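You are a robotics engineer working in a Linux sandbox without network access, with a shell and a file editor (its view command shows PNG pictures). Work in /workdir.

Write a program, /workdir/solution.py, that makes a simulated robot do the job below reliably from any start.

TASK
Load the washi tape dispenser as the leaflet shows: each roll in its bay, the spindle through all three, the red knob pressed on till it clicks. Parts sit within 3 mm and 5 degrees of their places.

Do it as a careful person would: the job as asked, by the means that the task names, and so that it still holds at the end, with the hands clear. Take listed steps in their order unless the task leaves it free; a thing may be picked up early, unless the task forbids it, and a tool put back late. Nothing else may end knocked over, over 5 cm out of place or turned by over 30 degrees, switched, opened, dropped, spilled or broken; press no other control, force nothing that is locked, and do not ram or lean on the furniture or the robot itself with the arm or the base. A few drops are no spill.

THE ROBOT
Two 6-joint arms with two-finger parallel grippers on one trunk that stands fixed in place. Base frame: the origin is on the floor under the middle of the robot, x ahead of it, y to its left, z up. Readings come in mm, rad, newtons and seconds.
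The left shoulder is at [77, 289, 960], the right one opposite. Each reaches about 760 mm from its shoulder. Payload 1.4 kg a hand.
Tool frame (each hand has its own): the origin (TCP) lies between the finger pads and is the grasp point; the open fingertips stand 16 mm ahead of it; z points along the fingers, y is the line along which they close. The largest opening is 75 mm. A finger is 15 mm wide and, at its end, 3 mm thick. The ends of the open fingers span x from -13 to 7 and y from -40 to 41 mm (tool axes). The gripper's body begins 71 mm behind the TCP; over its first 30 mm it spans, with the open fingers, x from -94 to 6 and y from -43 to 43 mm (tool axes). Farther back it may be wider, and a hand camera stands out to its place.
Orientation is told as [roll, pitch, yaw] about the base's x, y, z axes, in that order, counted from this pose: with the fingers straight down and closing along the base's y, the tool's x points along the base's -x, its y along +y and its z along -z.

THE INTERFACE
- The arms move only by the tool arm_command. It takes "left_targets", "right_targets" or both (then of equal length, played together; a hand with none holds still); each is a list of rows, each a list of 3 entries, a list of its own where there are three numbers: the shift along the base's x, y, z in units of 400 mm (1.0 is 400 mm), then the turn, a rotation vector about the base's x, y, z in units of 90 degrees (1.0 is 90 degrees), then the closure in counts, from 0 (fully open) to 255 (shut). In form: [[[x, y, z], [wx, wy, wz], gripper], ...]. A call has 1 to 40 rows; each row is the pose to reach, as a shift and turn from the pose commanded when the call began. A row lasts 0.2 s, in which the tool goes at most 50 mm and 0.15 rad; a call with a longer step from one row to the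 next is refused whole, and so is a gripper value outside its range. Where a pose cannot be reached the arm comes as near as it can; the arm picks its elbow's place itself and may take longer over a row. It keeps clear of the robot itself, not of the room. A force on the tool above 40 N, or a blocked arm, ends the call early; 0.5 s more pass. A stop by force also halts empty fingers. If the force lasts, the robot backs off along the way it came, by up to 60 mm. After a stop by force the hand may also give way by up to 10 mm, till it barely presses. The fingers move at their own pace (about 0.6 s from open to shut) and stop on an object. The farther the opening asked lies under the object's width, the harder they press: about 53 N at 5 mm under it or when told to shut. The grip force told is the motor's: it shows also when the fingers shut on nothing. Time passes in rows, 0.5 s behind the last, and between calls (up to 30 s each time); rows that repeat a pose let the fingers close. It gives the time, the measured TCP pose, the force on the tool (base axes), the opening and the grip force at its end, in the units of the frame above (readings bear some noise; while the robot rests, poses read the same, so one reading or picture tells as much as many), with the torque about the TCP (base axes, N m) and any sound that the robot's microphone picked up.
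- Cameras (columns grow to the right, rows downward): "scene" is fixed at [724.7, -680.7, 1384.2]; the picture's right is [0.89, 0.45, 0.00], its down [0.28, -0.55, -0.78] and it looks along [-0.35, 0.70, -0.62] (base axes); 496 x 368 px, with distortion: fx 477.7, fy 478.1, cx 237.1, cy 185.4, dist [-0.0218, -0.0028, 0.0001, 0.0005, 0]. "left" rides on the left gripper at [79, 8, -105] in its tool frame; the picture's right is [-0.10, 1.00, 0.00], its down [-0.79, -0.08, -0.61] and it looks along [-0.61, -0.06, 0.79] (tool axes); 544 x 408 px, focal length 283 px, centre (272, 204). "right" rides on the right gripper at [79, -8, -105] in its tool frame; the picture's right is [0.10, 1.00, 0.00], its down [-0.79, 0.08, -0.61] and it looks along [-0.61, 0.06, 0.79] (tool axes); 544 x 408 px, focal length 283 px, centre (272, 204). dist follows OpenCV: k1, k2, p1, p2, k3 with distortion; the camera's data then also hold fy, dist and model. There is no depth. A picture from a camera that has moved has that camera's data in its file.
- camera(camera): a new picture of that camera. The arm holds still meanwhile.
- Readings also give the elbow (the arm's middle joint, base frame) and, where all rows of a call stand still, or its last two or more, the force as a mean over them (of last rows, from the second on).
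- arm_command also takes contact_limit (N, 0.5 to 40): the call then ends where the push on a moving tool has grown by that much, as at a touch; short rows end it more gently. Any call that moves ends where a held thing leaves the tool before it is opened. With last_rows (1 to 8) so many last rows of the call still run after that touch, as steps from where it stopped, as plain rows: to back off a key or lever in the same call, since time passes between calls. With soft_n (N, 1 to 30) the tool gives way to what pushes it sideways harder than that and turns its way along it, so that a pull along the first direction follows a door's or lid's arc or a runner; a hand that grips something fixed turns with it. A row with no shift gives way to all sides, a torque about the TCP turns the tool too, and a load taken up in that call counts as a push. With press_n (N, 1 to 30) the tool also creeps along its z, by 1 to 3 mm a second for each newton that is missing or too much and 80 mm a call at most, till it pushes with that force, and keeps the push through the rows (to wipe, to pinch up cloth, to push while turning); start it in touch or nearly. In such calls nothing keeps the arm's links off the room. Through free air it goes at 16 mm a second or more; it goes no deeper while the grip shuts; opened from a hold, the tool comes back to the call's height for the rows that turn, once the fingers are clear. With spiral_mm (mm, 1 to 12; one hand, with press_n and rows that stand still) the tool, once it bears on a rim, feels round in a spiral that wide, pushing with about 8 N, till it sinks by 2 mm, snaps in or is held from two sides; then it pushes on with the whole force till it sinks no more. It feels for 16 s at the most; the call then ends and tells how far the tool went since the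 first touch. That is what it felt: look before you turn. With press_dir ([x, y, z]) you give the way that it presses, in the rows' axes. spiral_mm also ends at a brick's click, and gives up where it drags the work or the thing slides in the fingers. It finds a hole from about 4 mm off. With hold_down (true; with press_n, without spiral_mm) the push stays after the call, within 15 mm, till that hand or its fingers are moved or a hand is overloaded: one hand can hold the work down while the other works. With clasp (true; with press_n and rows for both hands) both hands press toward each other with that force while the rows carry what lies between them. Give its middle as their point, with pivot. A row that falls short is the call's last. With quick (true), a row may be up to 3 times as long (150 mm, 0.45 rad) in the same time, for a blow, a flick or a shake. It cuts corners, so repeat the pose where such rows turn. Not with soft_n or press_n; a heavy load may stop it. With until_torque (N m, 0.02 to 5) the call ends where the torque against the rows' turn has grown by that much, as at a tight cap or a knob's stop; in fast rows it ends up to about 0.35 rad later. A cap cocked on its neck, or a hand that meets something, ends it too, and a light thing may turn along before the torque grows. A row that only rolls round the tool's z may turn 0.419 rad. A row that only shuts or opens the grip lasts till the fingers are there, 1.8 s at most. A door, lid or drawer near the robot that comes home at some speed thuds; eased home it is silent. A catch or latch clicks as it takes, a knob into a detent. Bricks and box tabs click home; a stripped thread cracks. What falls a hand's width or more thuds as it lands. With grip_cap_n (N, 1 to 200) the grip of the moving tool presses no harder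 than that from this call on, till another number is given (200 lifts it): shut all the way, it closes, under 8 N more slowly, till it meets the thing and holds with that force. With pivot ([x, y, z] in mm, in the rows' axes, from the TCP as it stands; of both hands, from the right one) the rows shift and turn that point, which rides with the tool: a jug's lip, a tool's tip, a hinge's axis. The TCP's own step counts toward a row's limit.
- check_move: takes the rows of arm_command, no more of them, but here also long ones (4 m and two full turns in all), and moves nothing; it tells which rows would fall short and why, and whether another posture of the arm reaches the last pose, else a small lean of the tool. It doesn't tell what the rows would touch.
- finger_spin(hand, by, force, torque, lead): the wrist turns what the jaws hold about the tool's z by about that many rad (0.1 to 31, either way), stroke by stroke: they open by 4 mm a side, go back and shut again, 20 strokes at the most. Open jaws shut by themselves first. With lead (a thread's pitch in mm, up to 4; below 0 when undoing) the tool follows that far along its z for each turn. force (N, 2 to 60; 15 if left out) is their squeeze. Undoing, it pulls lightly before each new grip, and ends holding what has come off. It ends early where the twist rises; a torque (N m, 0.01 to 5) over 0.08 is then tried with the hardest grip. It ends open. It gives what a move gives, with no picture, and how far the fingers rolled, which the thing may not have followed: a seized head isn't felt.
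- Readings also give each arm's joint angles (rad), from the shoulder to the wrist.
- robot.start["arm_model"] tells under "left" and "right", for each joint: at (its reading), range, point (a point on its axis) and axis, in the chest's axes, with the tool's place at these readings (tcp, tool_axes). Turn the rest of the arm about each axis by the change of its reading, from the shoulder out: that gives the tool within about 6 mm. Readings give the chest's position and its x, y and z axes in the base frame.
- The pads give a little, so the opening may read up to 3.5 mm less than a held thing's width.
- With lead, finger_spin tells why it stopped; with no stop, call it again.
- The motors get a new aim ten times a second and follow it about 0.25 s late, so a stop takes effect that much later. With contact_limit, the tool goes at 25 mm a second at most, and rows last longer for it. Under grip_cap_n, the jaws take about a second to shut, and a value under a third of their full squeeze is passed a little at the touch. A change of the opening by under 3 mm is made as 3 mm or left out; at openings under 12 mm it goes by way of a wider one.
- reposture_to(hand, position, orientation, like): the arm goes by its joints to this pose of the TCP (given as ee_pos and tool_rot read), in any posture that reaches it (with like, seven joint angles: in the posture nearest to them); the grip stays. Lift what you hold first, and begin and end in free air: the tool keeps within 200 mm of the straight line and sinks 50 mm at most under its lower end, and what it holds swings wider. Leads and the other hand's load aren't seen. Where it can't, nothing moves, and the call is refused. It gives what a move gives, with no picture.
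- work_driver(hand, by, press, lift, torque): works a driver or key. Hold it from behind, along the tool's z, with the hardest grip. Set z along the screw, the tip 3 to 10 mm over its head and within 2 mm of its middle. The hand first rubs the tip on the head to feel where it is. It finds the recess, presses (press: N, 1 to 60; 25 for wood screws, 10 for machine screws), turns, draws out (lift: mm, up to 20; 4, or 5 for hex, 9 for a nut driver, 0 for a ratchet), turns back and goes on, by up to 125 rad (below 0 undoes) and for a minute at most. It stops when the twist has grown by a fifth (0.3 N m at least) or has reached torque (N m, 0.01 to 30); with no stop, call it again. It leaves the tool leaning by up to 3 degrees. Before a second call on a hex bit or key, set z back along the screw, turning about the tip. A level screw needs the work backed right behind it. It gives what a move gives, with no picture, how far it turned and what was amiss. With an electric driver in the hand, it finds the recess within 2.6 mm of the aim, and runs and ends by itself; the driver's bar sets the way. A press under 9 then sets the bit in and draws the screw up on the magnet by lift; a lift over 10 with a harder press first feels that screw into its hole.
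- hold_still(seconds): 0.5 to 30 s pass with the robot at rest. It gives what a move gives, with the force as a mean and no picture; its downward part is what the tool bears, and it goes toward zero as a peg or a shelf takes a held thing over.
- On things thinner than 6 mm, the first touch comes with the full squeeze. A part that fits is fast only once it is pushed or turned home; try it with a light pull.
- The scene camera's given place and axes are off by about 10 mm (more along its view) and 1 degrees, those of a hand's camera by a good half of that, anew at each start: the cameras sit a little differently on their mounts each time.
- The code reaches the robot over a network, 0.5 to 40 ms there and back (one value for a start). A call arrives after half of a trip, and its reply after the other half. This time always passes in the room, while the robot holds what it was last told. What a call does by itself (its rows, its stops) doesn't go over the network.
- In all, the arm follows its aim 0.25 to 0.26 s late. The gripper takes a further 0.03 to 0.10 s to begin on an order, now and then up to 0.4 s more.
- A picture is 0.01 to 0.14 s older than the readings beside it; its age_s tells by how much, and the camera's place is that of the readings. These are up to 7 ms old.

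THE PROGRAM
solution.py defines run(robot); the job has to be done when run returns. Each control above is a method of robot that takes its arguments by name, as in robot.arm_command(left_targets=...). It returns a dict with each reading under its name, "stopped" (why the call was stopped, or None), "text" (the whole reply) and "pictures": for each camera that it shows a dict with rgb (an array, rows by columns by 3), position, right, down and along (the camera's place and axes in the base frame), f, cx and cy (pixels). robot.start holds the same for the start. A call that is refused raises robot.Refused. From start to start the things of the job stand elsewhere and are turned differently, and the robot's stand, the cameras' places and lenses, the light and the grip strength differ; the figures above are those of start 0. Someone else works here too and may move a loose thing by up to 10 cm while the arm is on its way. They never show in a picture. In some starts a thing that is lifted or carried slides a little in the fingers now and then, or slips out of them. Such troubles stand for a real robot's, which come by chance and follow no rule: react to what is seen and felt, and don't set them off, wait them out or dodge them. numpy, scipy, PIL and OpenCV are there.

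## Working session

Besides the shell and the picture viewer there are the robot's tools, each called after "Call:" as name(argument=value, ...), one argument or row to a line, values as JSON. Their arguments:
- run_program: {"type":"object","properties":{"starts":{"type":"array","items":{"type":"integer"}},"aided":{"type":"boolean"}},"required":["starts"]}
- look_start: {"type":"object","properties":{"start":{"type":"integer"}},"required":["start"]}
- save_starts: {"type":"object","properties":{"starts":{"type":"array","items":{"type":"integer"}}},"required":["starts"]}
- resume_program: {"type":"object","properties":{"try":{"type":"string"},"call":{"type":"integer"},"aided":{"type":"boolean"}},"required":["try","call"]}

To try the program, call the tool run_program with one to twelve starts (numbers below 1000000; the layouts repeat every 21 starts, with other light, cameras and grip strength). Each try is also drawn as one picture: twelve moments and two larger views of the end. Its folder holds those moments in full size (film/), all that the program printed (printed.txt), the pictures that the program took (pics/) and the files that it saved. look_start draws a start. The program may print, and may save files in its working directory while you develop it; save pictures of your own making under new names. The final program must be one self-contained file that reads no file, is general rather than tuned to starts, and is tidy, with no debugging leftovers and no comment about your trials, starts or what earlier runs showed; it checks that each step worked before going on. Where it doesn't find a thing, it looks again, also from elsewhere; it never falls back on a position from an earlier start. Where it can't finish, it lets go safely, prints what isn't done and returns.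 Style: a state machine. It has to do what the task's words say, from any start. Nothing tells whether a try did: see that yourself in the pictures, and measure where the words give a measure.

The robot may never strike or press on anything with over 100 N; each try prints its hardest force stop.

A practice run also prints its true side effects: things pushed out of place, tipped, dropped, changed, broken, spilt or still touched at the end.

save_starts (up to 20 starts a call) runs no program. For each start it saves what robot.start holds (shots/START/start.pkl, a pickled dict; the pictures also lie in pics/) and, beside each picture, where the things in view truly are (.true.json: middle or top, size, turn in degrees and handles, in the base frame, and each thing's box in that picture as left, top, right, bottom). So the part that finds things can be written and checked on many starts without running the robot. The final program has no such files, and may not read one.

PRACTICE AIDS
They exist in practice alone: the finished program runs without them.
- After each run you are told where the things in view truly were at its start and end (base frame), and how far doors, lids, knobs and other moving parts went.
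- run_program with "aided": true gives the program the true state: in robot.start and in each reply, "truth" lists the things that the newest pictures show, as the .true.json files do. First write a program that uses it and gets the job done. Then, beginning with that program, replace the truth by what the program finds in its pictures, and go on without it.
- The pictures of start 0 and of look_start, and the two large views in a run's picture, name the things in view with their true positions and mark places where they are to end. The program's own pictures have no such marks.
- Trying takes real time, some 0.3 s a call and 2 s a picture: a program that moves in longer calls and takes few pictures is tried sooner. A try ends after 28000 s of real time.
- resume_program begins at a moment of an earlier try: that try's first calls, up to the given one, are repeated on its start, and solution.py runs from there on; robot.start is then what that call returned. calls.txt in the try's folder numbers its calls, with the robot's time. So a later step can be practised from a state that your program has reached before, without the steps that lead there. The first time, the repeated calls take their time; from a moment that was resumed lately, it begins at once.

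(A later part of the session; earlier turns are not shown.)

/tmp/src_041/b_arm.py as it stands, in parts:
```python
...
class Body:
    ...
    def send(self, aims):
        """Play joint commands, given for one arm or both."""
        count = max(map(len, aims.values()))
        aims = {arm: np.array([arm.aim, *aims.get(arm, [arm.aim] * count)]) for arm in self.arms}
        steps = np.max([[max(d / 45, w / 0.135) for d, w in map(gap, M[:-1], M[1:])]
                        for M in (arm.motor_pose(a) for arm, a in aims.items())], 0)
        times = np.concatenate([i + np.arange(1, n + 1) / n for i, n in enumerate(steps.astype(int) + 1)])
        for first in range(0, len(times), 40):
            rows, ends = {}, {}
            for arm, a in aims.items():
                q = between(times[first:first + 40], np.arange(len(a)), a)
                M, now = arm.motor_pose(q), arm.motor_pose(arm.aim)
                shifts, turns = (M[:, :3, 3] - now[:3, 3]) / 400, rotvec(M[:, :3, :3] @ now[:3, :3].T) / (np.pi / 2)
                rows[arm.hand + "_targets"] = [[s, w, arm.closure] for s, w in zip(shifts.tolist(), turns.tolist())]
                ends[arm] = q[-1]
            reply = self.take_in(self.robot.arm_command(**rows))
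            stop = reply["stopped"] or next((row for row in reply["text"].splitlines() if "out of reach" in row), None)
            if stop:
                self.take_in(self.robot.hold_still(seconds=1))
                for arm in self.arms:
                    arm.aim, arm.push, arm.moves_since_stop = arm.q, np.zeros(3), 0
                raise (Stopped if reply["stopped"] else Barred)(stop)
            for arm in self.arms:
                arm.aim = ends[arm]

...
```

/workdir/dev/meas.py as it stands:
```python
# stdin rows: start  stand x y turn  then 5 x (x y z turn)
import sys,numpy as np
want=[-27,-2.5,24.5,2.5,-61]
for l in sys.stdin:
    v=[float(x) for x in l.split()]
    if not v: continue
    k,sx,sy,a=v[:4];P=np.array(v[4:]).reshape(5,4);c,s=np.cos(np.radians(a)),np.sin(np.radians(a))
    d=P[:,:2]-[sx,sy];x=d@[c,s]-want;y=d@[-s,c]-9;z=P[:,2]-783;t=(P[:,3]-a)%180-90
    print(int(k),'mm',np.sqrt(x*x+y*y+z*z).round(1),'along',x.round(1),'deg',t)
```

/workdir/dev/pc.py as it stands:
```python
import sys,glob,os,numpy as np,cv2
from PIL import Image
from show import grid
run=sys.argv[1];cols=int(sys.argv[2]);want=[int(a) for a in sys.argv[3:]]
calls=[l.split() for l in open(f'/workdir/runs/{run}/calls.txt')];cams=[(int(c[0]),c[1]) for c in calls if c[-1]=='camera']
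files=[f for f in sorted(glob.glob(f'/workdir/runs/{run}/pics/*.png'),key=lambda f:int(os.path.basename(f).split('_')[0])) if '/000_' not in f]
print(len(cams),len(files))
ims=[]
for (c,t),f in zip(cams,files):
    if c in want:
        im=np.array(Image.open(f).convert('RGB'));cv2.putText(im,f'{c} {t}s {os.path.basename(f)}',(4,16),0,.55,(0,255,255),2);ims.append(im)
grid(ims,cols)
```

Call:
run_program(
  starts=[148,149,150,151,152,153,154,155,156,157,158,159],
)

```text
start 148: the program ran to its end; ended at 537 s after 318 calls; force stops 0; side effects: none; picture: runs/041_start148/film.png
truly, at the start (base frame, mm): dispenser stand middle [508.0, -29.0, 772.0], turned -38.0 degrees; teal washi roll middle [352.0, 34.0, 750.0], turned -59.0 degrees; pink washi roll middle [379.0, 129.0, 748.0], turned 174.0 degrees; yellow washi roll middle [381.0, -64.0, 753.0], turned -102.0 degrees; spindle middle [464.0, -190.0, 764.0], turned -52.0 degrees; red end knob middle [607.0, -107.0, 749.0], turned -175.0 degrees; spindle rest middle [468.0, -194.0, 752.0], turned -52.0 degrees; dispenser leaflet middle [637.0, 71.0, 880.0], turned -43.0 degrees
truly, at the end (base frame, mm): dispenser stand middle [460.0, 1.0, 772.0], turned -30.0 degrees; teal washi roll middle [441.0, 22.0, 783.0], turned 60.0 degrees; pink washi roll middle [462.0, 10.0, 783.0], turned -120.0 degrees; yellow washi roll middle [485.0, -3.0, 783.0], turned 60.0 degrees; spindle middle [466.0, 8.0, 783.0], turned -120.0 degrees; red end knob middle [411.0, 39.0, 783.0], turned 60.0 degrees; spindle rest middle [467.0, -195.0, 752.0], turned -53.0 degrees
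fetch: the stand isn't where it was expected

start 149: the program ran to its end; ended at 446 s after 268 calls; force stops 0; side effects: none; picture: runs/041_start149/film.png
truly, at the start (base frame, mm): dispenser stand middle [510.0, 124.0, 772.0], turned -51.0 degrees; teal washi roll middle [275.0, 114.0, 750.0], turned 42.0 degrees; pink washi roll middle [432.0, 57.0, 748.0], turned 37.0 degrees; yellow washi roll middle [363.0, 145.0, 753.0], turned -105.0 degrees; spindle middle [532.0, -48.0, 764.0], turned -47.0 degrees; red end knob middle [644.0, 26.0, 749.0], turned 21.0 degrees; dispenser leaflet middle [617.0, 235.0, 880.0], turned -45.0 degrees; spindle rest middle [536.0, -52.0, 752.0], turned -47.0 degrees
truly, at the end (base frame, mm): dispenser stand middle [510.0, 125.0, 772.0], turned -51.0 degrees; teal washi roll middle [499.0, 152.0, 783.0], turned 39.0 degrees; pink washi roll middle [515.0, 132.0, 783.0], turned 39.0 degrees; yellow washi roll middle [531.0, 112.0, 783.0], turned 39.0 degrees; spindle middle [518.0, 129.0, 783.0], turned -141.0 degrees; red end knob middle [478.0, 177.0, 783.0], turned -141.0 degrees; dispenser leaflet middle [617.0, 235.0, 880.0], turned -45.0 degrees; spindle rest middle [535.0, -52.0, 752.0], turned -48.0 degrees

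start 150: the program ran to its end; ended at 418 s after 251 calls; force stops 0; side effects: none; picture: runs/041_start150/film.png
truly, at the start (base frame, mm): dispenser stand middle [587.0, 23.0, 772.0], turned -61.0 degrees; teal washi roll middle [354.0, 124.0, 750.0], turned -56.0 degrees; pink washi roll middle [433.0, 219.0, 748.0], turned -170.0 degrees; yellow washi roll middle [374.0, 30.0, 753.0], turned -135.0 degrees; spindle middle [517.0, -75.0, 764.0], turned -56.0 degrees; red end knob middle [448.0, 3.0, 749.0], turned -129.0 degrees; spindle rest middle [521.0, -80.0, 752.0], turned -56.0 degrees; dispenser leaflet middle [652.0, 200.0, 880.0], turned -45.0 degrees
truly, at the end (base frame, mm): dispenser stand middle [498.0, 60.0, 772.0], turned -40.0 degrees; teal washi roll middle [483.0, 84.0, 783.0], turned 50.0 degrees; pink washi roll middle [501.0, 69.0, 783.0], turned -130.0 degrees; yellow washi roll middle [522.0, 51.0, 783.0], turned 50.0 degrees; spindle middle [505.0, 65.0, 783.0], turned -130.0 degrees; red end knob middle [457.0, 106.0, 783.0], turned 50.0 degrees; spindle rest middle [520.0, -80.0, 752.0], turned -56.0 degrees; dispenser leaflet middle [652.0, 200.0, 880.0], turned -45.0 degrees

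start 151: the program ran to its end; ended at 481 s after 307 calls; force stops 0; side effects: none; picture: runs/041_start151/film.png
truly, at the start (base frame, mm): dispenser stand middle [557.0, -25.0, 772.0], turned -58.0 degrees; teal washi roll middle [346.0, 5.0, 750.0], turned 155.0 degrees; pink washi roll middle [302.0, 69.0, 748.0], turned 50.0 degrees; yellow washi roll middle [466.0, 107.0, 753.0], turned -58.0 degrees; spindle middle [532.0, -171.0, 764.0], turned -49.0 degrees; red end knob middle [452.0, -65.0, 749.0], turned -117.0 degrees; spindle rest middle [536.0, -176.0, 752.0], turned -49.0 degrees; dispenser leaflet middle [659.0, 119.0, 880.0], turned -45.0 degrees
truly, at the end (base frame, mm): dispenser stand middle [520.0, 3.0, 772.0], turned -40.0 degrees; teal washi roll middle [505.0, 27.0, 783.0], turned -130.0 degrees; pink washi roll middle [524.0, 11.0, 783.0], turned -130.0 degrees; yellow washi roll middle [544.0, -5.0, 783.0], turned 50.0 degrees; spindle middle [528.0, 8.0, 783.0], turned -130.0 degrees; red end knob middle [479.0, 49.0, 783.0], turned 50.0 degrees; spindle rest middle [536.0, -176.0, 752.0], turned -48.0 degrees; dispenser leaflet middle [659.0, 119.0, 880.0], turned -45.0 degrees

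start 152: the program ran to its end; ended at 535 s after 302 calls; force stops 0; side effects: none; picture: runs/041_start152/film.png
truly, at the start (base frame, mm): dispenser stand middle [561.0, -11.0, 772.0], turned 140.0 degrees; teal washi roll middle [423.0, 81.0, 750.0], turned -91.0 degrees; pink washi roll middle [303.0, 52.0, 748.0], turned 150.0 degrees; yellow washi roll middle [378.0, 16.0, 753.0], turned 126.0 degrees; spindle middle [540.0, -171.0, 764.0], turned -59.0 degrees; red end knob middle [461.0, -99.0, 749.0], turned 152.0 degrees; spindle rest middle [543.0, -176.0, 752.0], turned -59.0 degrees
truly, at the end (base frame, mm): dispenser stand middle [518.0, 0.0, 772.0], turned -50.0 degrees; teal washi roll middle [508.0, 26.0, 783.0], turned 40.0 degrees; pink washi roll middle [524.0, 7.0, 783.0], turned 40.0 degrees; yellow washi roll middle [540.0, -12.0, 783.0], turned -140.0 degrees; spindle middle [526.0, 4.0, 783.0], turned -140.0 degrees; red end knob middle [486.0, 53.0, 783.0], turned -140.0 degrees; spindle rest middle [542.0, -176.0, 752.0], turned -60.0 degrees; dispenser leaflet middle [652.0, 129.0, 880.0], turned -45.0 degrees
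fetch: the stand isn't where it was expected

start 153: the program ran to its end; ended at 508 s after 308 calls; force stops 0; side effects: none; picture: runs/041_start153/film.png
truly, at the start (base frame, mm): dispenser stand middle [571.0, -173.0, 772.0], turned -19.0 degrees; teal washi roll middle [490.0, -43.0, 750.0], turned -15.0 degrees; pink washi roll middle [408.0, 6.0, 748.0], turned -126.0 degrees; yellow washi roll middle [388.0, -149.0, 753.0], turned 53.0 degrees; spindle middle [528.0, -306.0, 764.0], turned -40.0 degrees; red end knob middle [314.0, -76.0, 749.0], turned -144.0 degrees; spindle rest middle [533.0, -310.0, 752.0], turned -40.0 degrees; dispenser leaflet middle [652.0, -12.0, 880.0], turned -45.0 degrees
truly, at the end (base frame, mm): dispenser stand middle [536.0, -162.0, 772.0], turned -60.0 degrees; teal washi roll middle [531.0, -134.0, 783.0], turned 30.0 degrees; pink washi roll middle [543.0, -156.0, 783.0], turned 30.0 degrees; yellow washi roll middle [556.0, -178.0, 783.0], turned -150.0 degrees; spindle middle [545.0, -159.0, 783.0], turned -150.0 degrees; red end knob middle [514.0, -104.0, 783.0], turned 30.0 degrees; spindle rest middle [533.0, -309.0, 752.0], turned -39.0 degrees

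start 154: the program ran to its end; ended at 610 s after 364 calls; force stops 0; side effects: none; picture: runs/041_start154/film.png
truly, at the start (base frame, mm): dispenser stand middle [589.0, 91.0, 772.0], turned 146.0 degrees; teal washi roll middle [513.0, 188.0, 750.0], turned 46.0 degrees; pink washi roll middle [457.0, 263.0, 748.0], turned -12.0 degrees; yellow washi roll middle [388.0, 139.0, 753.0], turned -23.0 degrees; spindle middle [494.0, 43.0, 764.0], turned -40.0 degrees; red end knob middle [475.0, -19.0, 749.0], turned 15.0 degrees; spindle rest middle [499.0, 39.0, 752.0], turned -40.0 degrees; dispenser leaflet middle [667.0, 262.0, 880.0], turned -45.0 degrees
truly, at the end (base frame, mm): dispenser stand middle [514.0, 159.0, 772.0], turned -60.0 degrees; teal washi roll middle [508.0, 188.0, 783.0], turned 30.0 degrees; pink washi roll middle [521.0, 166.0, 783.0], turned -150.0 degrees; yellow washi roll middle [534.0, 143.0, 783.0], turned 30.0 degrees; spindle middle [523.0, 161.0, 783.0], turned -150.0 degrees; red end knob middle [492.0, 216.0, 783.0], turned 30.0 degrees; dispenser leaflet middle [667.0, 262.0, 880.0], turned -45.0 degrees; spindle rest middle [498.0, 39.0, 752.0], turned -40.0 degrees
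fetch: stopped in row 7 (right hand): the held thing left the tool; the commanded pose is now the measured one

start 155: the program ran to its end; ended at 451 s after 279 calls; force stops 0; side effects: none; picture: runs/041_start155/film.png
truly, at the start (base frame, mm): dispenser stand middle [510.0, 46.0, 772.0], turned -55.0 degrees; teal washi roll middle [434.0, 163.0, 750.0], turned 47.0 degrees; pink washi roll middle [605.0, -83.0, 748.0], turned 3.0 degrees; yellow washi roll middle [317.0, 46.0, 753.0], turned 117.0 degrees; spindle middle [501.0, -140.0, 764.0], turned -54.0 degrees; red end knob middle [394.0, 26.0, 749.0], turned -73.0 degrees; spindle rest middle [505.0, -145.0, 752.0], turned -54.0 degrees; red-wheeled roller middle [701.0, -291.0, 767.0], turned 105.0 degrees; roller rest middle [716.0, -260.0, 754.0], turned -45.0 degrees; plain fluted roller middle [738.0, -238.0, 767.0], turned 87.0 degrees
truly, at the end (base frame, mm): dispenser stand middle [462.0, 61.0, 772.0], turned -60.0 degrees; teal washi roll middle [457.0, 88.0, 783.0], turned 30.0 degrees; pink washi roll middle [469.0, 67.0, 783.0], turned 30.0 degrees; yellow washi roll middle [482.0, 45.0, 783.0], turned -150.0 degrees; spindle middle [471.0, 64.0, 783.0], turned -150.0 degrees; red end knob middle [440.0, 119.0, 783.0], turned 30.0 degrees; spindle rest middle [505.0, -145.0, 752.0], turned -54.0 degrees; dispenser leaflet middle [652.0, 129.0, 880.0], turned -45.0 degrees

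start 156: the program ran to its end; ended at 457 s after 277 calls; force stops 0; side effects: none; picture: runs/041_start156/film.png
truly, at the start (base frame, mm): dispenser stand middle [547.0, -28.0, 772.0], turned -91.0 degrees; teal washi roll middle [436.0, -11.0, 750.0], turned 14.0 degrees; pink washi roll middle [503.0, 162.0, 748.0], turned -18.0 degrees; yellow washi roll middle [416.0, 134.0, 753.0], turned 61.0 degrees; spindle middle [487.0, -186.0, 764.0], turned -103.0 degrees; red end knob middle [504.0, 241.0, 749.0], turned -169.0 degrees; spindle rest middle [486.0, -192.0, 752.0], turned -103.0 degrees; red-wheeled roller middle [440.0, -351.0, 767.0], turned 60.0 degrees; roller rest middle [472.0, -340.0, 754.0], turned -90.0 degrees; plain fluted roller middle [504.0, -340.0, 767.0], turned 42.0 degrees; bearing block middle [417.0, -510.0, 752.0], turned -90.0 degrees
truly, at the end (base frame, mm): dispenser stand middle [540.0, -24.0, 772.0], turned -80.0 degrees; teal washi roll middle [544.0, 3.0, 783.0], turned 10.0 degrees; pink washi roll middle [549.0, -21.0, 783.0], turned -170.0 degrees; yellow washi roll middle [553.0, -46.0, 783.0], turned -170.0 degrees; spindle middle [549.0, -25.0, 783.0], turned -170.0 degrees; red end knob middle [538.0, 37.0, 783.0], turned -170.0 degrees; red-wheeled roller middle [440.0, -351.0, 767.0], turned 60.0 degrees; roller rest middle [472.0, -340.0, 754.0], turned -90.0 degrees; plain fluted roller middle [504.0, -340.0, 767.0], turned 42.0 degrees; spindle rest middle [485.0, -192.0, 752.0], turned -103.0 degrees

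start 157: the program ran to its end; ended at 535 s after 312 calls; force stops 0; side effects: washi knob on the floor; picture: runs/041_start157/film.png
truly, at the start (base frame, mm): dispenser stand middle [580.0, -94.0, 772.0], turned -3.0 degrees; teal washi roll middle [541.0, 181.0, 750.0], turned 115.0 degrees; pink washi roll middle [450.0, 139.0, 748.0], turned 71.0 degrees; yellow washi roll middle [602.0, 85.0, 753.0], turned 165.0 degrees; spindle middle [459.0, 24.0, 764.0], turned -110.0 degrees; red end knob middle [534.0, 248.0, 749.0], turned 24.0 degrees; red-wheeled roller middle [490.0, -301.0, 767.0], turned 60.0 degrees; spindle rest middle [457.0, 18.0, 752.0], turned -110.0 degrees; roller rest middle [522.0, -290.0, 754.0], turned -90.0 degrees; plain fluted roller middle [554.0, -290.0, 767.0], turned 42.0 degrees; bearing block middle [467.0, -460.0, 752.0], turned -90.0 degrees
truly, at the end (base frame, mm): dispenser stand middle [580.0, -1.0, 772.0], turned -80.0 degrees; teal washi roll middle [584.0, 28.0, 783.0], turned 10.0 degrees; pink washi roll middle [588.0, 4.0, 783.0], turned -170.0 degrees; yellow washi roll middle [593.0, -23.0, 783.0], turned 10.0 degrees; spindle middle [590.0, -2.0, 783.0], turned -170.0 degrees; red end knob middle [553.0, 332.0, 14.0], turned 5.0 degrees; red-wheeled roller middle [490.0, -301.0, 767.0], turned 60.0 degrees; bearing block middle [467.0, -460.0, 752.0], turned -90.0 degrees; roller rest middle [522.0, -290.0, 754.0], turned -90.0 degrees; plain fluted roller middle [554.0, -290.0, 767.0], turned 42.0 degrees; spindle rest middle [457.0, 18.0, 752.0], turned -110.0 degrees
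fetch: stopped in row 7 (left hand): the held thing left the tool; the commanded pose is now the measured one
Not done: the knob isn't in its place.

start 158: the program ran to its end; ended at 520 s after 305 calls; force stops 0; side effects: none; picture: runs/041_start158/film.png
truly, at the start (base frame, mm): dispenser stand middle [579.0, -40.0, 772.0], turned -34.0 degrees; teal washi roll middle [360.0, 65.0, 750.0], turned 101.0 degrees; pink washi roll middle [454.0, 144.0, 748.0], turned 141.0 degrees; yellow washi roll middle [485.0, 73.0, 753.0], turned 117.0 degrees; spindle middle [477.0, -96.0, 764.0], turned -32.0 degrees; red end knob middle [326.0, 126.0, 749.0], turned -33.0 degrees; spindle rest middle [482.0, -99.0, 752.0], turned -32.0 degrees; dispenser leaflet middle [637.0, 147.0, 880.0], turned -45.0 degrees; red-wheeled roller middle [701.0, -291.0, 767.0], turned 105.0 degrees; roller rest middle [716.0, -260.0, 754.0], turned -45.0 degrees; plain fluted roller middle [738.0, -238.0, 767.0], turned 87.0 degrees
truly, at the end (base frame, mm): dispenser stand middle [497.0, 1.0, 772.0], turned -40.0 degrees; teal washi roll middle [482.0, 25.0, 783.0], turned -130.0 degrees; pink washi roll middle [501.0, 10.0, 783.0], turned -130.0 degrees; yellow washi roll middle [522.0, -7.0, 783.0], turned -130.0 degrees; spindle middle [505.0, 7.0, 783.0], turned -130.0 degrees; red end knob middle [456.0, 47.0, 783.0], turned 50.0 degrees; spindle rest middle [481.0, -100.0, 752.0], turned -33.0 degrees; dispenser leaflet middle [637.0, 147.0, 880.0], turned -45.0 degrees
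fetch: the teal isn't where it was

start 159: the program ran to its end; ended at 612 s after 355 calls; force stops 0; side effects: none; picture: runs/041_start159/film.png
truly, at the start (base frame, mm): dispenser stand middle [551.0, -64.0, 772.0], turned -41.0 degrees; teal washi roll middle [432.0, 33.0, 750.0], turned -152.0 degrees; pink washi roll middle [348.0, 3.0, 748.0], turned -148.0 degrees; yellow washi roll middle [417.0, -94.0, 753.0], turned -63.0 degrees; spindle middle [519.0, -220.0, 764.0], turned -59.0 degrees; red end knob middle [695.0, -166.0, 749.0], turned -80.0 degrees; spindle rest middle [522.0, -225.0, 752.0], turned -59.0 degrees; dispenser leaflet middle [652.0, 58.0, 880.0], turned -45.0 degrees; red-wheeled roller middle [700.0, -361.0, 767.0], turned 105.0 degrees; roller rest middle [716.0, -331.0, 754.0], turned -45.0 degrees; plain fluted roller middle [738.0, -308.0, 767.0], turned 87.0 degrees
truly, at the end (base frame, mm): dispenser stand middle [537.0, -55.0, 772.0], turned -50.0 degrees; teal washi roll middle [526.0, -28.0, 783.0], turned -140.0 degrees; pink washi roll middle [542.0, -47.0, 783.0], turned 40.0 degrees; yellow washi roll middle [559.0, -67.0, 783.0], turned 40.0 degrees; spindle middle [545.0, -51.0, 783.0], turned -140.0 degrees; red end knob middle [504.0, -2.0, 783.0], turned 40.0 degrees; spindle rest middle [522.0, -225.0, 752.0], turned -60.0 degrees
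fetch: the yellow isn't where it was expected
```

```bash
cd /workdir; python dev/meas.py <<'E'
148 460 1 -30 441 22 783 60 462 10 783 -120 485 -3 783 60 466 8 783 -120 411 39 783 60
149 510 125 -51 499 152 783 39 515 132 783 39 531 112 783 39 518 129 783 -141 478 177 783 -141
150 498 60 -40 483 84 783 50 501 69 783 -130 522 51 783 50 505 65 783 -130 457 106 783 50
151 520 3 -40 505 27 783 -130 524 11 783 -130 544 -5 783 50 528 8 783 -130 479 49 783 50
152 518 0 -50 508 26 783 40 524 7 783 40 540 -12 783 -140 526 4 783 -140 486 53 783 -140
153 536 -162 -60 531 -134 783 30 543 -156 783 30 556 -178 783 -150 545 -159 783 -150 514 -104 783 30
154 514 159 -60 508 188 783 30 521 166 783 -150 534 143 783 30 523 161 783 -150 492 216 783 30
155 462 61 -60 457 88 783 30 469 67 783 30 482 45 783 -150 471 64 783 -150 440 119 783 30
156 540 -24 -80 544 3 783 10 549 -21 783 -170 553 -46 783 -170 549 -25 783 -170 538 37 783 -170
158 497 1 -40 482 25 783 -130 501 10 783 -130 522 -7 783 -130 505 7 783 -130 456 47 783 50
159 537 -55 -50 526 -28 783 -140 542 -47 783 40 559 -67 783 40 545 -51 783 -140 504 -2 783 40
E
tail -50 runs/041_start157/calls.txt | tr '\n' ';' | sed 's/arm_command/A/g; s/camera/c/g'; cat src/b_arm.py | sed -n 95,231p
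```

```text
148 mm [0.3 0.3 0.9 0.8 0.7] along [ 0.  -0.3 -0.8 -0.8 -0.4] deg [0. 0. 0. 0. 0.]
149 mm [1.1 0.7 1.5 0.6 1.2] along [-0.9  0.2 -1.2 -0.6  0.5] deg [0. 0. 0. 0. 0.]
150 mm [0.3 1.  0.6 0.8 0.1] along [ 0.1 -1.  -0.3 -0.4  0. ] deg [0. 0. 0. 0. 0.]
151 mm [0.3 0.5 1.  0.4 0.1] along [ 0.1  0.4 -1.   0.4  0. ] deg [0. 0. 0. 0. 0.]
152 mm [0.7 1.  1.2 0.5 0.6] along [ 0.7  1.  -1.2 -0.4 -0.2] deg [0. 0. 0. 0. 0.]
153 mm [0.7 0.8 0.7 0.7 1. ] along [ 0.3  0.8 -0.6 -0.6 -0.2] deg [0. 0. 0. 0. 0.]
154 mm [1.2 0.6 0.7 0.3 0.8] along [-1.1 -0.1 -0.6  0.3  0.6] deg [0. 0. 0. 0. 0.]
155 mm [1.1 0.8 0.7 0.7 1. ] along [ 1.1  0.8 -0.6 -0.6 -0.2] deg [0. 0. 0. 0. 0.]
156 mm [1.2 1.2 0.6 0.3 0.7] along [ 1.1  1.1 -0.6  0.   0.6] deg [0. 0. 0. 0. 0.]
158 mm [0.3 0.5 1.  0.8 0.1] along [ 0.1 -0.2 -0.2 -0.2  0. ] deg [0. 0. 0. 0. 0.]
159 mm [0.8 0.4 1.2 0.5 0.8] along [-0.8 -0.4 -1.2 -0.4 -0.8] deg [0. 0. 0. 0. 0.]
263 420.5 s A;264 421.8 s A;265 422.9 s A;266 424.5 s A;267 426.0 s hold_still;268 428.4 s A;269 428.4 s c;270 428.4 s c;271 433.3 s A;272 433.4 s c;273 436.1 s A;274 436.1 s c;275 441.9 s A;276 441.9 s c;277 445.5 s A;278 445.5 s c;279 449.8 s A;280 449.8 s c;281 454.2 s A;282 454.2 s c;283 457.1 s A;284 457.1 s c;285 464.9 s A;286 464.9 s c;287 470.5 s A;288 476.6 s A;289 476.6 s c;290 481.6 s A;291 482.1 s c;292 482.1 s c;293 485.1 s A;294 485.1 s c;295 488.0 s A;296 488.1 s c;297 494.6 s A;298 494.6 s c;299 498.1 s A;300 498.1 s c;301 502.5 s A;302 502.5 s c;303 506.8 s A;304 506.8 s c;305 509.8 s A;306 509.8 s c;307 518.2 s A;308 518.2 s c;309 523.8 s A;310 529.9 s A;311 529.9 s c;312 534.8 s A;        q3 = knee - self.bend - np.maximum(c - 1, 0)
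        q5 = np.pi / 2 - self.side * np.arcsin(np.clip(R[..., 1, 2], -1, 1))
        q6 = self.side * np.arctan2(R[..., 1, 0], R[..., 1, 1])
        return np.stack([-self.side * yaw, q2, q3, wrap(pitch + np.pi - q2 - q3), q5, q6], -1)

    def frames(self, error):
        return self.WORKSPACE @ twist(error[6:12]) @ inv(self.WORKSPACE), twist(error[12:])

    def tool(self, q=None, error=None):
        """Where the hand truly is at these motor angles."""
        error = self.error if error is None else error
        base, tip = self.frames(error)
        return base @ self.motor_pose((self.q if q is None else q) + error[:6]) @ tip

    def limbs(self, q):
        """Frames at the end of the forearm and at the wrist, with x along it and toward the motor."""
        heel, end, wrist, motor = apply(self.frames(self.error)[0], self.links(q + self.error[:6])[1:5])
        y = about(2, -self.side * q[0])[:, 1]
        return [spun(pose(np.c_[unit(b - a), y, y], a), y) for a, b in ((end, heel), (wrist, motor))]

    def joints(self, M):
        base, tip = self.frames(self.error)
        return self.motor_joints(inv(base) @ M @ inv(tip)) - self.error[:6]

    def room(self, q):
        """How far the joints keep from their limits and from the outstretched arm, in rad."""
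        low = np.maximum(self.limits[:, 0], [-9, -9, 0.55, -9, 0.3, -9])
        high = np.minimum(self.limits[:, 1], [9, 9, 9, 9, np.pi - 0.3, 9])
        return np.minimum(q - low, high - q).min(-1)

    def strain(self, q, push, point):
        """How far the commands have to lead the joints for this point of the tool to push with this force."""
        places = apply(self.motor_pose(q[..., None, :] + 1e-5 * np.eye(7, 6)), [point])[..., 0, :]
        work = (places * push[..., None, :]).sum(-1)
        return (work[..., :6] - work[..., 6:]) / 1e-5 / self.STIFFNESS

    def timed(self, path):
        """The path from the present posture on, and the length up to each of its points in mm."""
        path = np.vstack([self.q, path])
        steps = np.maximum(np.linalg.norm(np.diff(self.motor_pose(path)[:, :3, 3], axis=0), axis=1),
                           170 * np.abs(np.diff(path, axis=0)).max(1))
        return path, np.r_[0, np.cumsum(steps + 1e-6)]

    def aims(self, path, push):
        """Commands that make the joints follow the path. Each leads its joint by the dead band, and the
        last lies in the middle of the band, where the joint stops creeping. Also tells how each last moved."""
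        at, way, out = self.q, np.zeros(6), []
        for q, force in zip(path, np.linspace(self.push, push, len(path) + 1)[1:]):
            moves = np.abs(q - at) > 5e-4
            way, at = np.where(moves, np.sign(q - at), way), np.where(moves, q, at)
            rest = at + self.bias + (self.strain(at, force, self.push_point) if force.any() else 0)
            out.append(rest + way * self.friction)
        self.push = push
        return out + [out[-1]] * 2 + [rest], way

    def learn(self, goal, way, far):
        """Note how far from their goal the joints came to rest. After a stop, that tells where the command is."""
        wanted = self.motor_pose(goal)
        if self.moves_since_stop < 4 and far:
            self.moves_since_stop += 1
            off = np.r_[(self.reading - wanted)[:3, 3], untwist(inv(wanted) @ self.reading)[3:]] / self.moves_since_stop
            self.aim = self.motor_joints(shift(*off[:3]) @ self.motor_pose(self.aim) @ pose(rot(off[3:])))
        elif gap(self.reading, wanted)[0] < 12:
            miss = (goal - self.q).clip(-0.02, 0.02) * np.abs(way)
            self.bias = self.bias + miss * 0.3
            friction = self.friction + way * miss * (0.1 if far else 0.2)
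            self.friction = friction.clip(0.5 * self.FRICTION, 1.6 * self.FRICTION)


class Body:
    """Moves the arms by their joints."""

    def __init__(self, robot):
        self.robot = robot
        self.arms = self.left, self.right = [Arm(robot.start, h) for h in HANDS]
        self.heard = ""

    def send(self, aims):
        """Play joint commands, given for one arm or both."""
        count = max(map(len, aims.values()))
        aims = {arm: np.array([arm.aim, *aims.get(arm, [arm.aim] * count)]) for arm in self.arms}
        steps = np.max([[max(d / 45, w / 0.135) for d, w in map(gap, M[:-1], M[1:])]
                        for M in (arm.motor_pose(a) for arm, a in aims.items())], 0)
        times = np.concatenate([i + np.arange(1, n + 1) / n for i, n in enumerate(steps.astype(int) + 1)])
        for first in range(0, len(times), 40):
            rows, ends = {}, {}
            for arm, a in aims.items():
                q = between(times[first:first + 40], np.arange(len(a)), a)
                M, now = arm.motor_pose(q), arm.motor_pose(arm.aim)
                shifts, turns = (M[:, :3, 3] - now[:3, 3]) / 400, rotvec(M[:, :3, :3] @ now[:3, :3].T) / (np.pi / 2)
                rows[arm.hand + "_targets"] = [[s, w, arm.closure] for s, w in zip(shifts.tolist(), turns.tolist())]
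                ends[arm] = q[-1]
            reply = self.take_in(self.robot.arm_command(**rows))
            stop = reply["stopped"] or next((row for row in reply["text"].splitlines() if "out of reach" in row), None)
            if stop:
                self.take_in(self.robot.hold_still(seconds=1))
                for arm in self.arms:
                    arm.aim, arm.push, arm.moves_since_stop = arm.q, np.zeros(3), 0
                raise (Stopped if reply["stopped"] else Barred)(stop)
            for arm in self.arms:
                arm.aim = ends[arm]

    def take_in(self, reply):
        self.heard += "".join(row for row in reply["text"].splitlines() if row.startswith("heard"))
        for arm in self.arms:
            arm.read(reply)
        return reply

    def follow(self, paths, speed, pushes=None, rows=1, free=True):
        """Take one arm or both along paths of joint angles, at this mean speed in mm/s. The force
        that a hand pushes with changes evenly to its new value. Only free moves are learnt from."""
        timed = {arm: arm.timed(path) for arm, path in paths.items()}
        for arm, (_, length) in timed.items():
            arm.bias = arm.bias * np.exp(-free * length[-1] / 50)       # it holds only near where it was learnt
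        rows = max(rows, int(max(length[-1] for _, length in timed.values()) / speed / ROW) + 1)
        t = np.arange(1, rows + 1) / rows
        share = t - 0.1 * np.sin(2 * np.pi * t)
        plans = {arm: arm.aims(between(share * length[-1], length, path), (pushes or {}).get(arm, arm.push))
                 for arm, (path, length) in timed.items()}
        self.send({arm: aims for arm, (aims, _) in plans.items()})
        for arm, (path, length) in timed.items():
            #D LOG.append(('follow',arm.hand,path[0],path[-1],arm.q,plans[arm][1],arm.bias.copy(),arm.friction.copy(),length[-1],speed,free,arm.push))
            if free:
                arm.learn(path[-1], plans[arm][1], length[-1] > 15)

    def bear(self, pushes):
        """Change the forces that the hands push with, where they are."""
        self.follow({arm: [arm.q] for arm in pushes}, GENTLE, pushes, rows=5, free=False)

    def surge(self, gain):
        """Have both hands push so many times harder for a moment."""
        pulse = (gain - 1) * np.array([0.5, 1, 1, 0.5, 0])
        self.send({arm: arm.aim + np.outer(pulse, arm.strain(arm.q, arm.push, arm.push_point)) for arm in self.arms})

    def set_fingers(self, arm, width):
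        arm.closure = closure_for(width)
        self.send({arm: [arm.aim] * 2})
```

View /workdir/runs/041_start157/film.png

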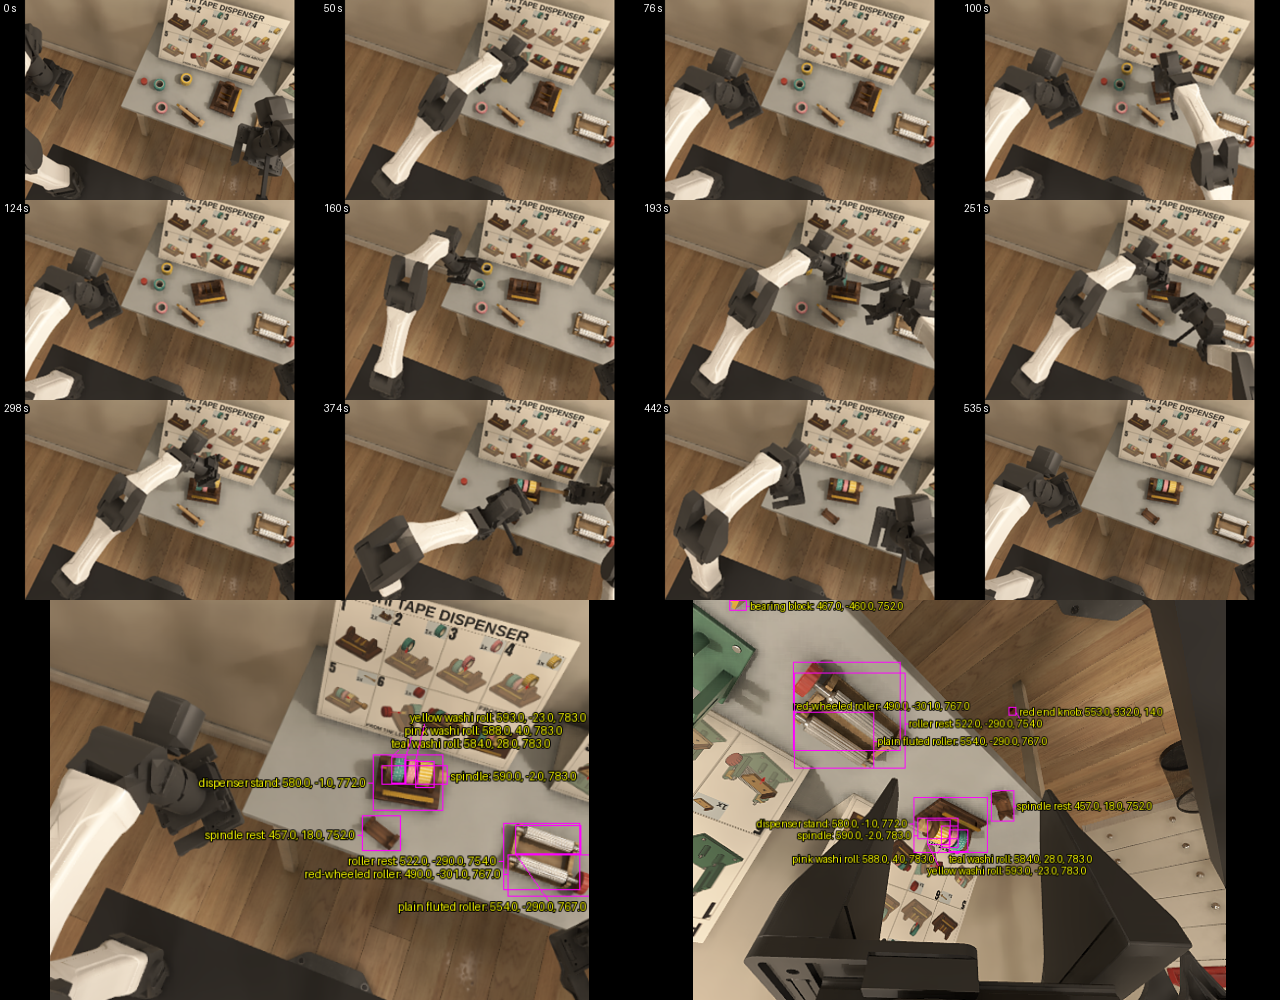

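```bash
cd /workdir/dev; sed -n 252,270p ../runs/041_start157/calls.txt | tr '\n' ';' | sed 's/arm_command/A/g; s/camera/c/g'; python pc.py 041_start157 3 $(awk '$NF=="camera" && $1>255 && $1<273 {print $1}' ../runs/041_start157/calls.txt | tail -6); cd ..; grep -h "left the tool" runs/*/printed.txt | sed 's/the held.*//' | sort | uniq -c | sort -rn
```

```text
252 396.4 s c;253 402.8 s A;254 407.1 s A;255 413.0 s A;256 413.0 s c;257 413.1 s c;258 415.5 s A;259 415.5 s c;260 417.4 s A;261 418.9 s A;262 418.9 s c;263 420.5 s A;264 421.8 s A;265 422.9 s A;266 424.5 s A;267 426.0 s hold_still;268 428.4 s A;269 428.4 s c;270 428.4 s c;141 141
      5 fetch: stopped in row 7 (left hand): 
      3 seat_roll: stopped in row 7 (left hand): 
      3 fetch: stopped in row 7 (right hand): 
      3 fetch: stopped in row 6 (right hand): 
      2 seat_roll: stopped in row 5 (left hand): 
      2 seat_roll: stopped in row 4 (left hand): 
      2 fetch: stopped in row 8 (left hand): 
      1 stopped in row 18 (left hand): 
      1 set_down: stopped in row 6 (left hand): 
      1 set_down: stopped in row 40 (right hand): 
      1 seat_roll: stopped in row 9 (left hand): 
      1 seat_roll: stopped in row 6 (left hand): 
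      1 seat_roll: stopped in row 12 (left hand): 
      1 fetch: stopped in row 9 (left hand): 
      1 fetch: stopped in row 6 (left hand): 
```

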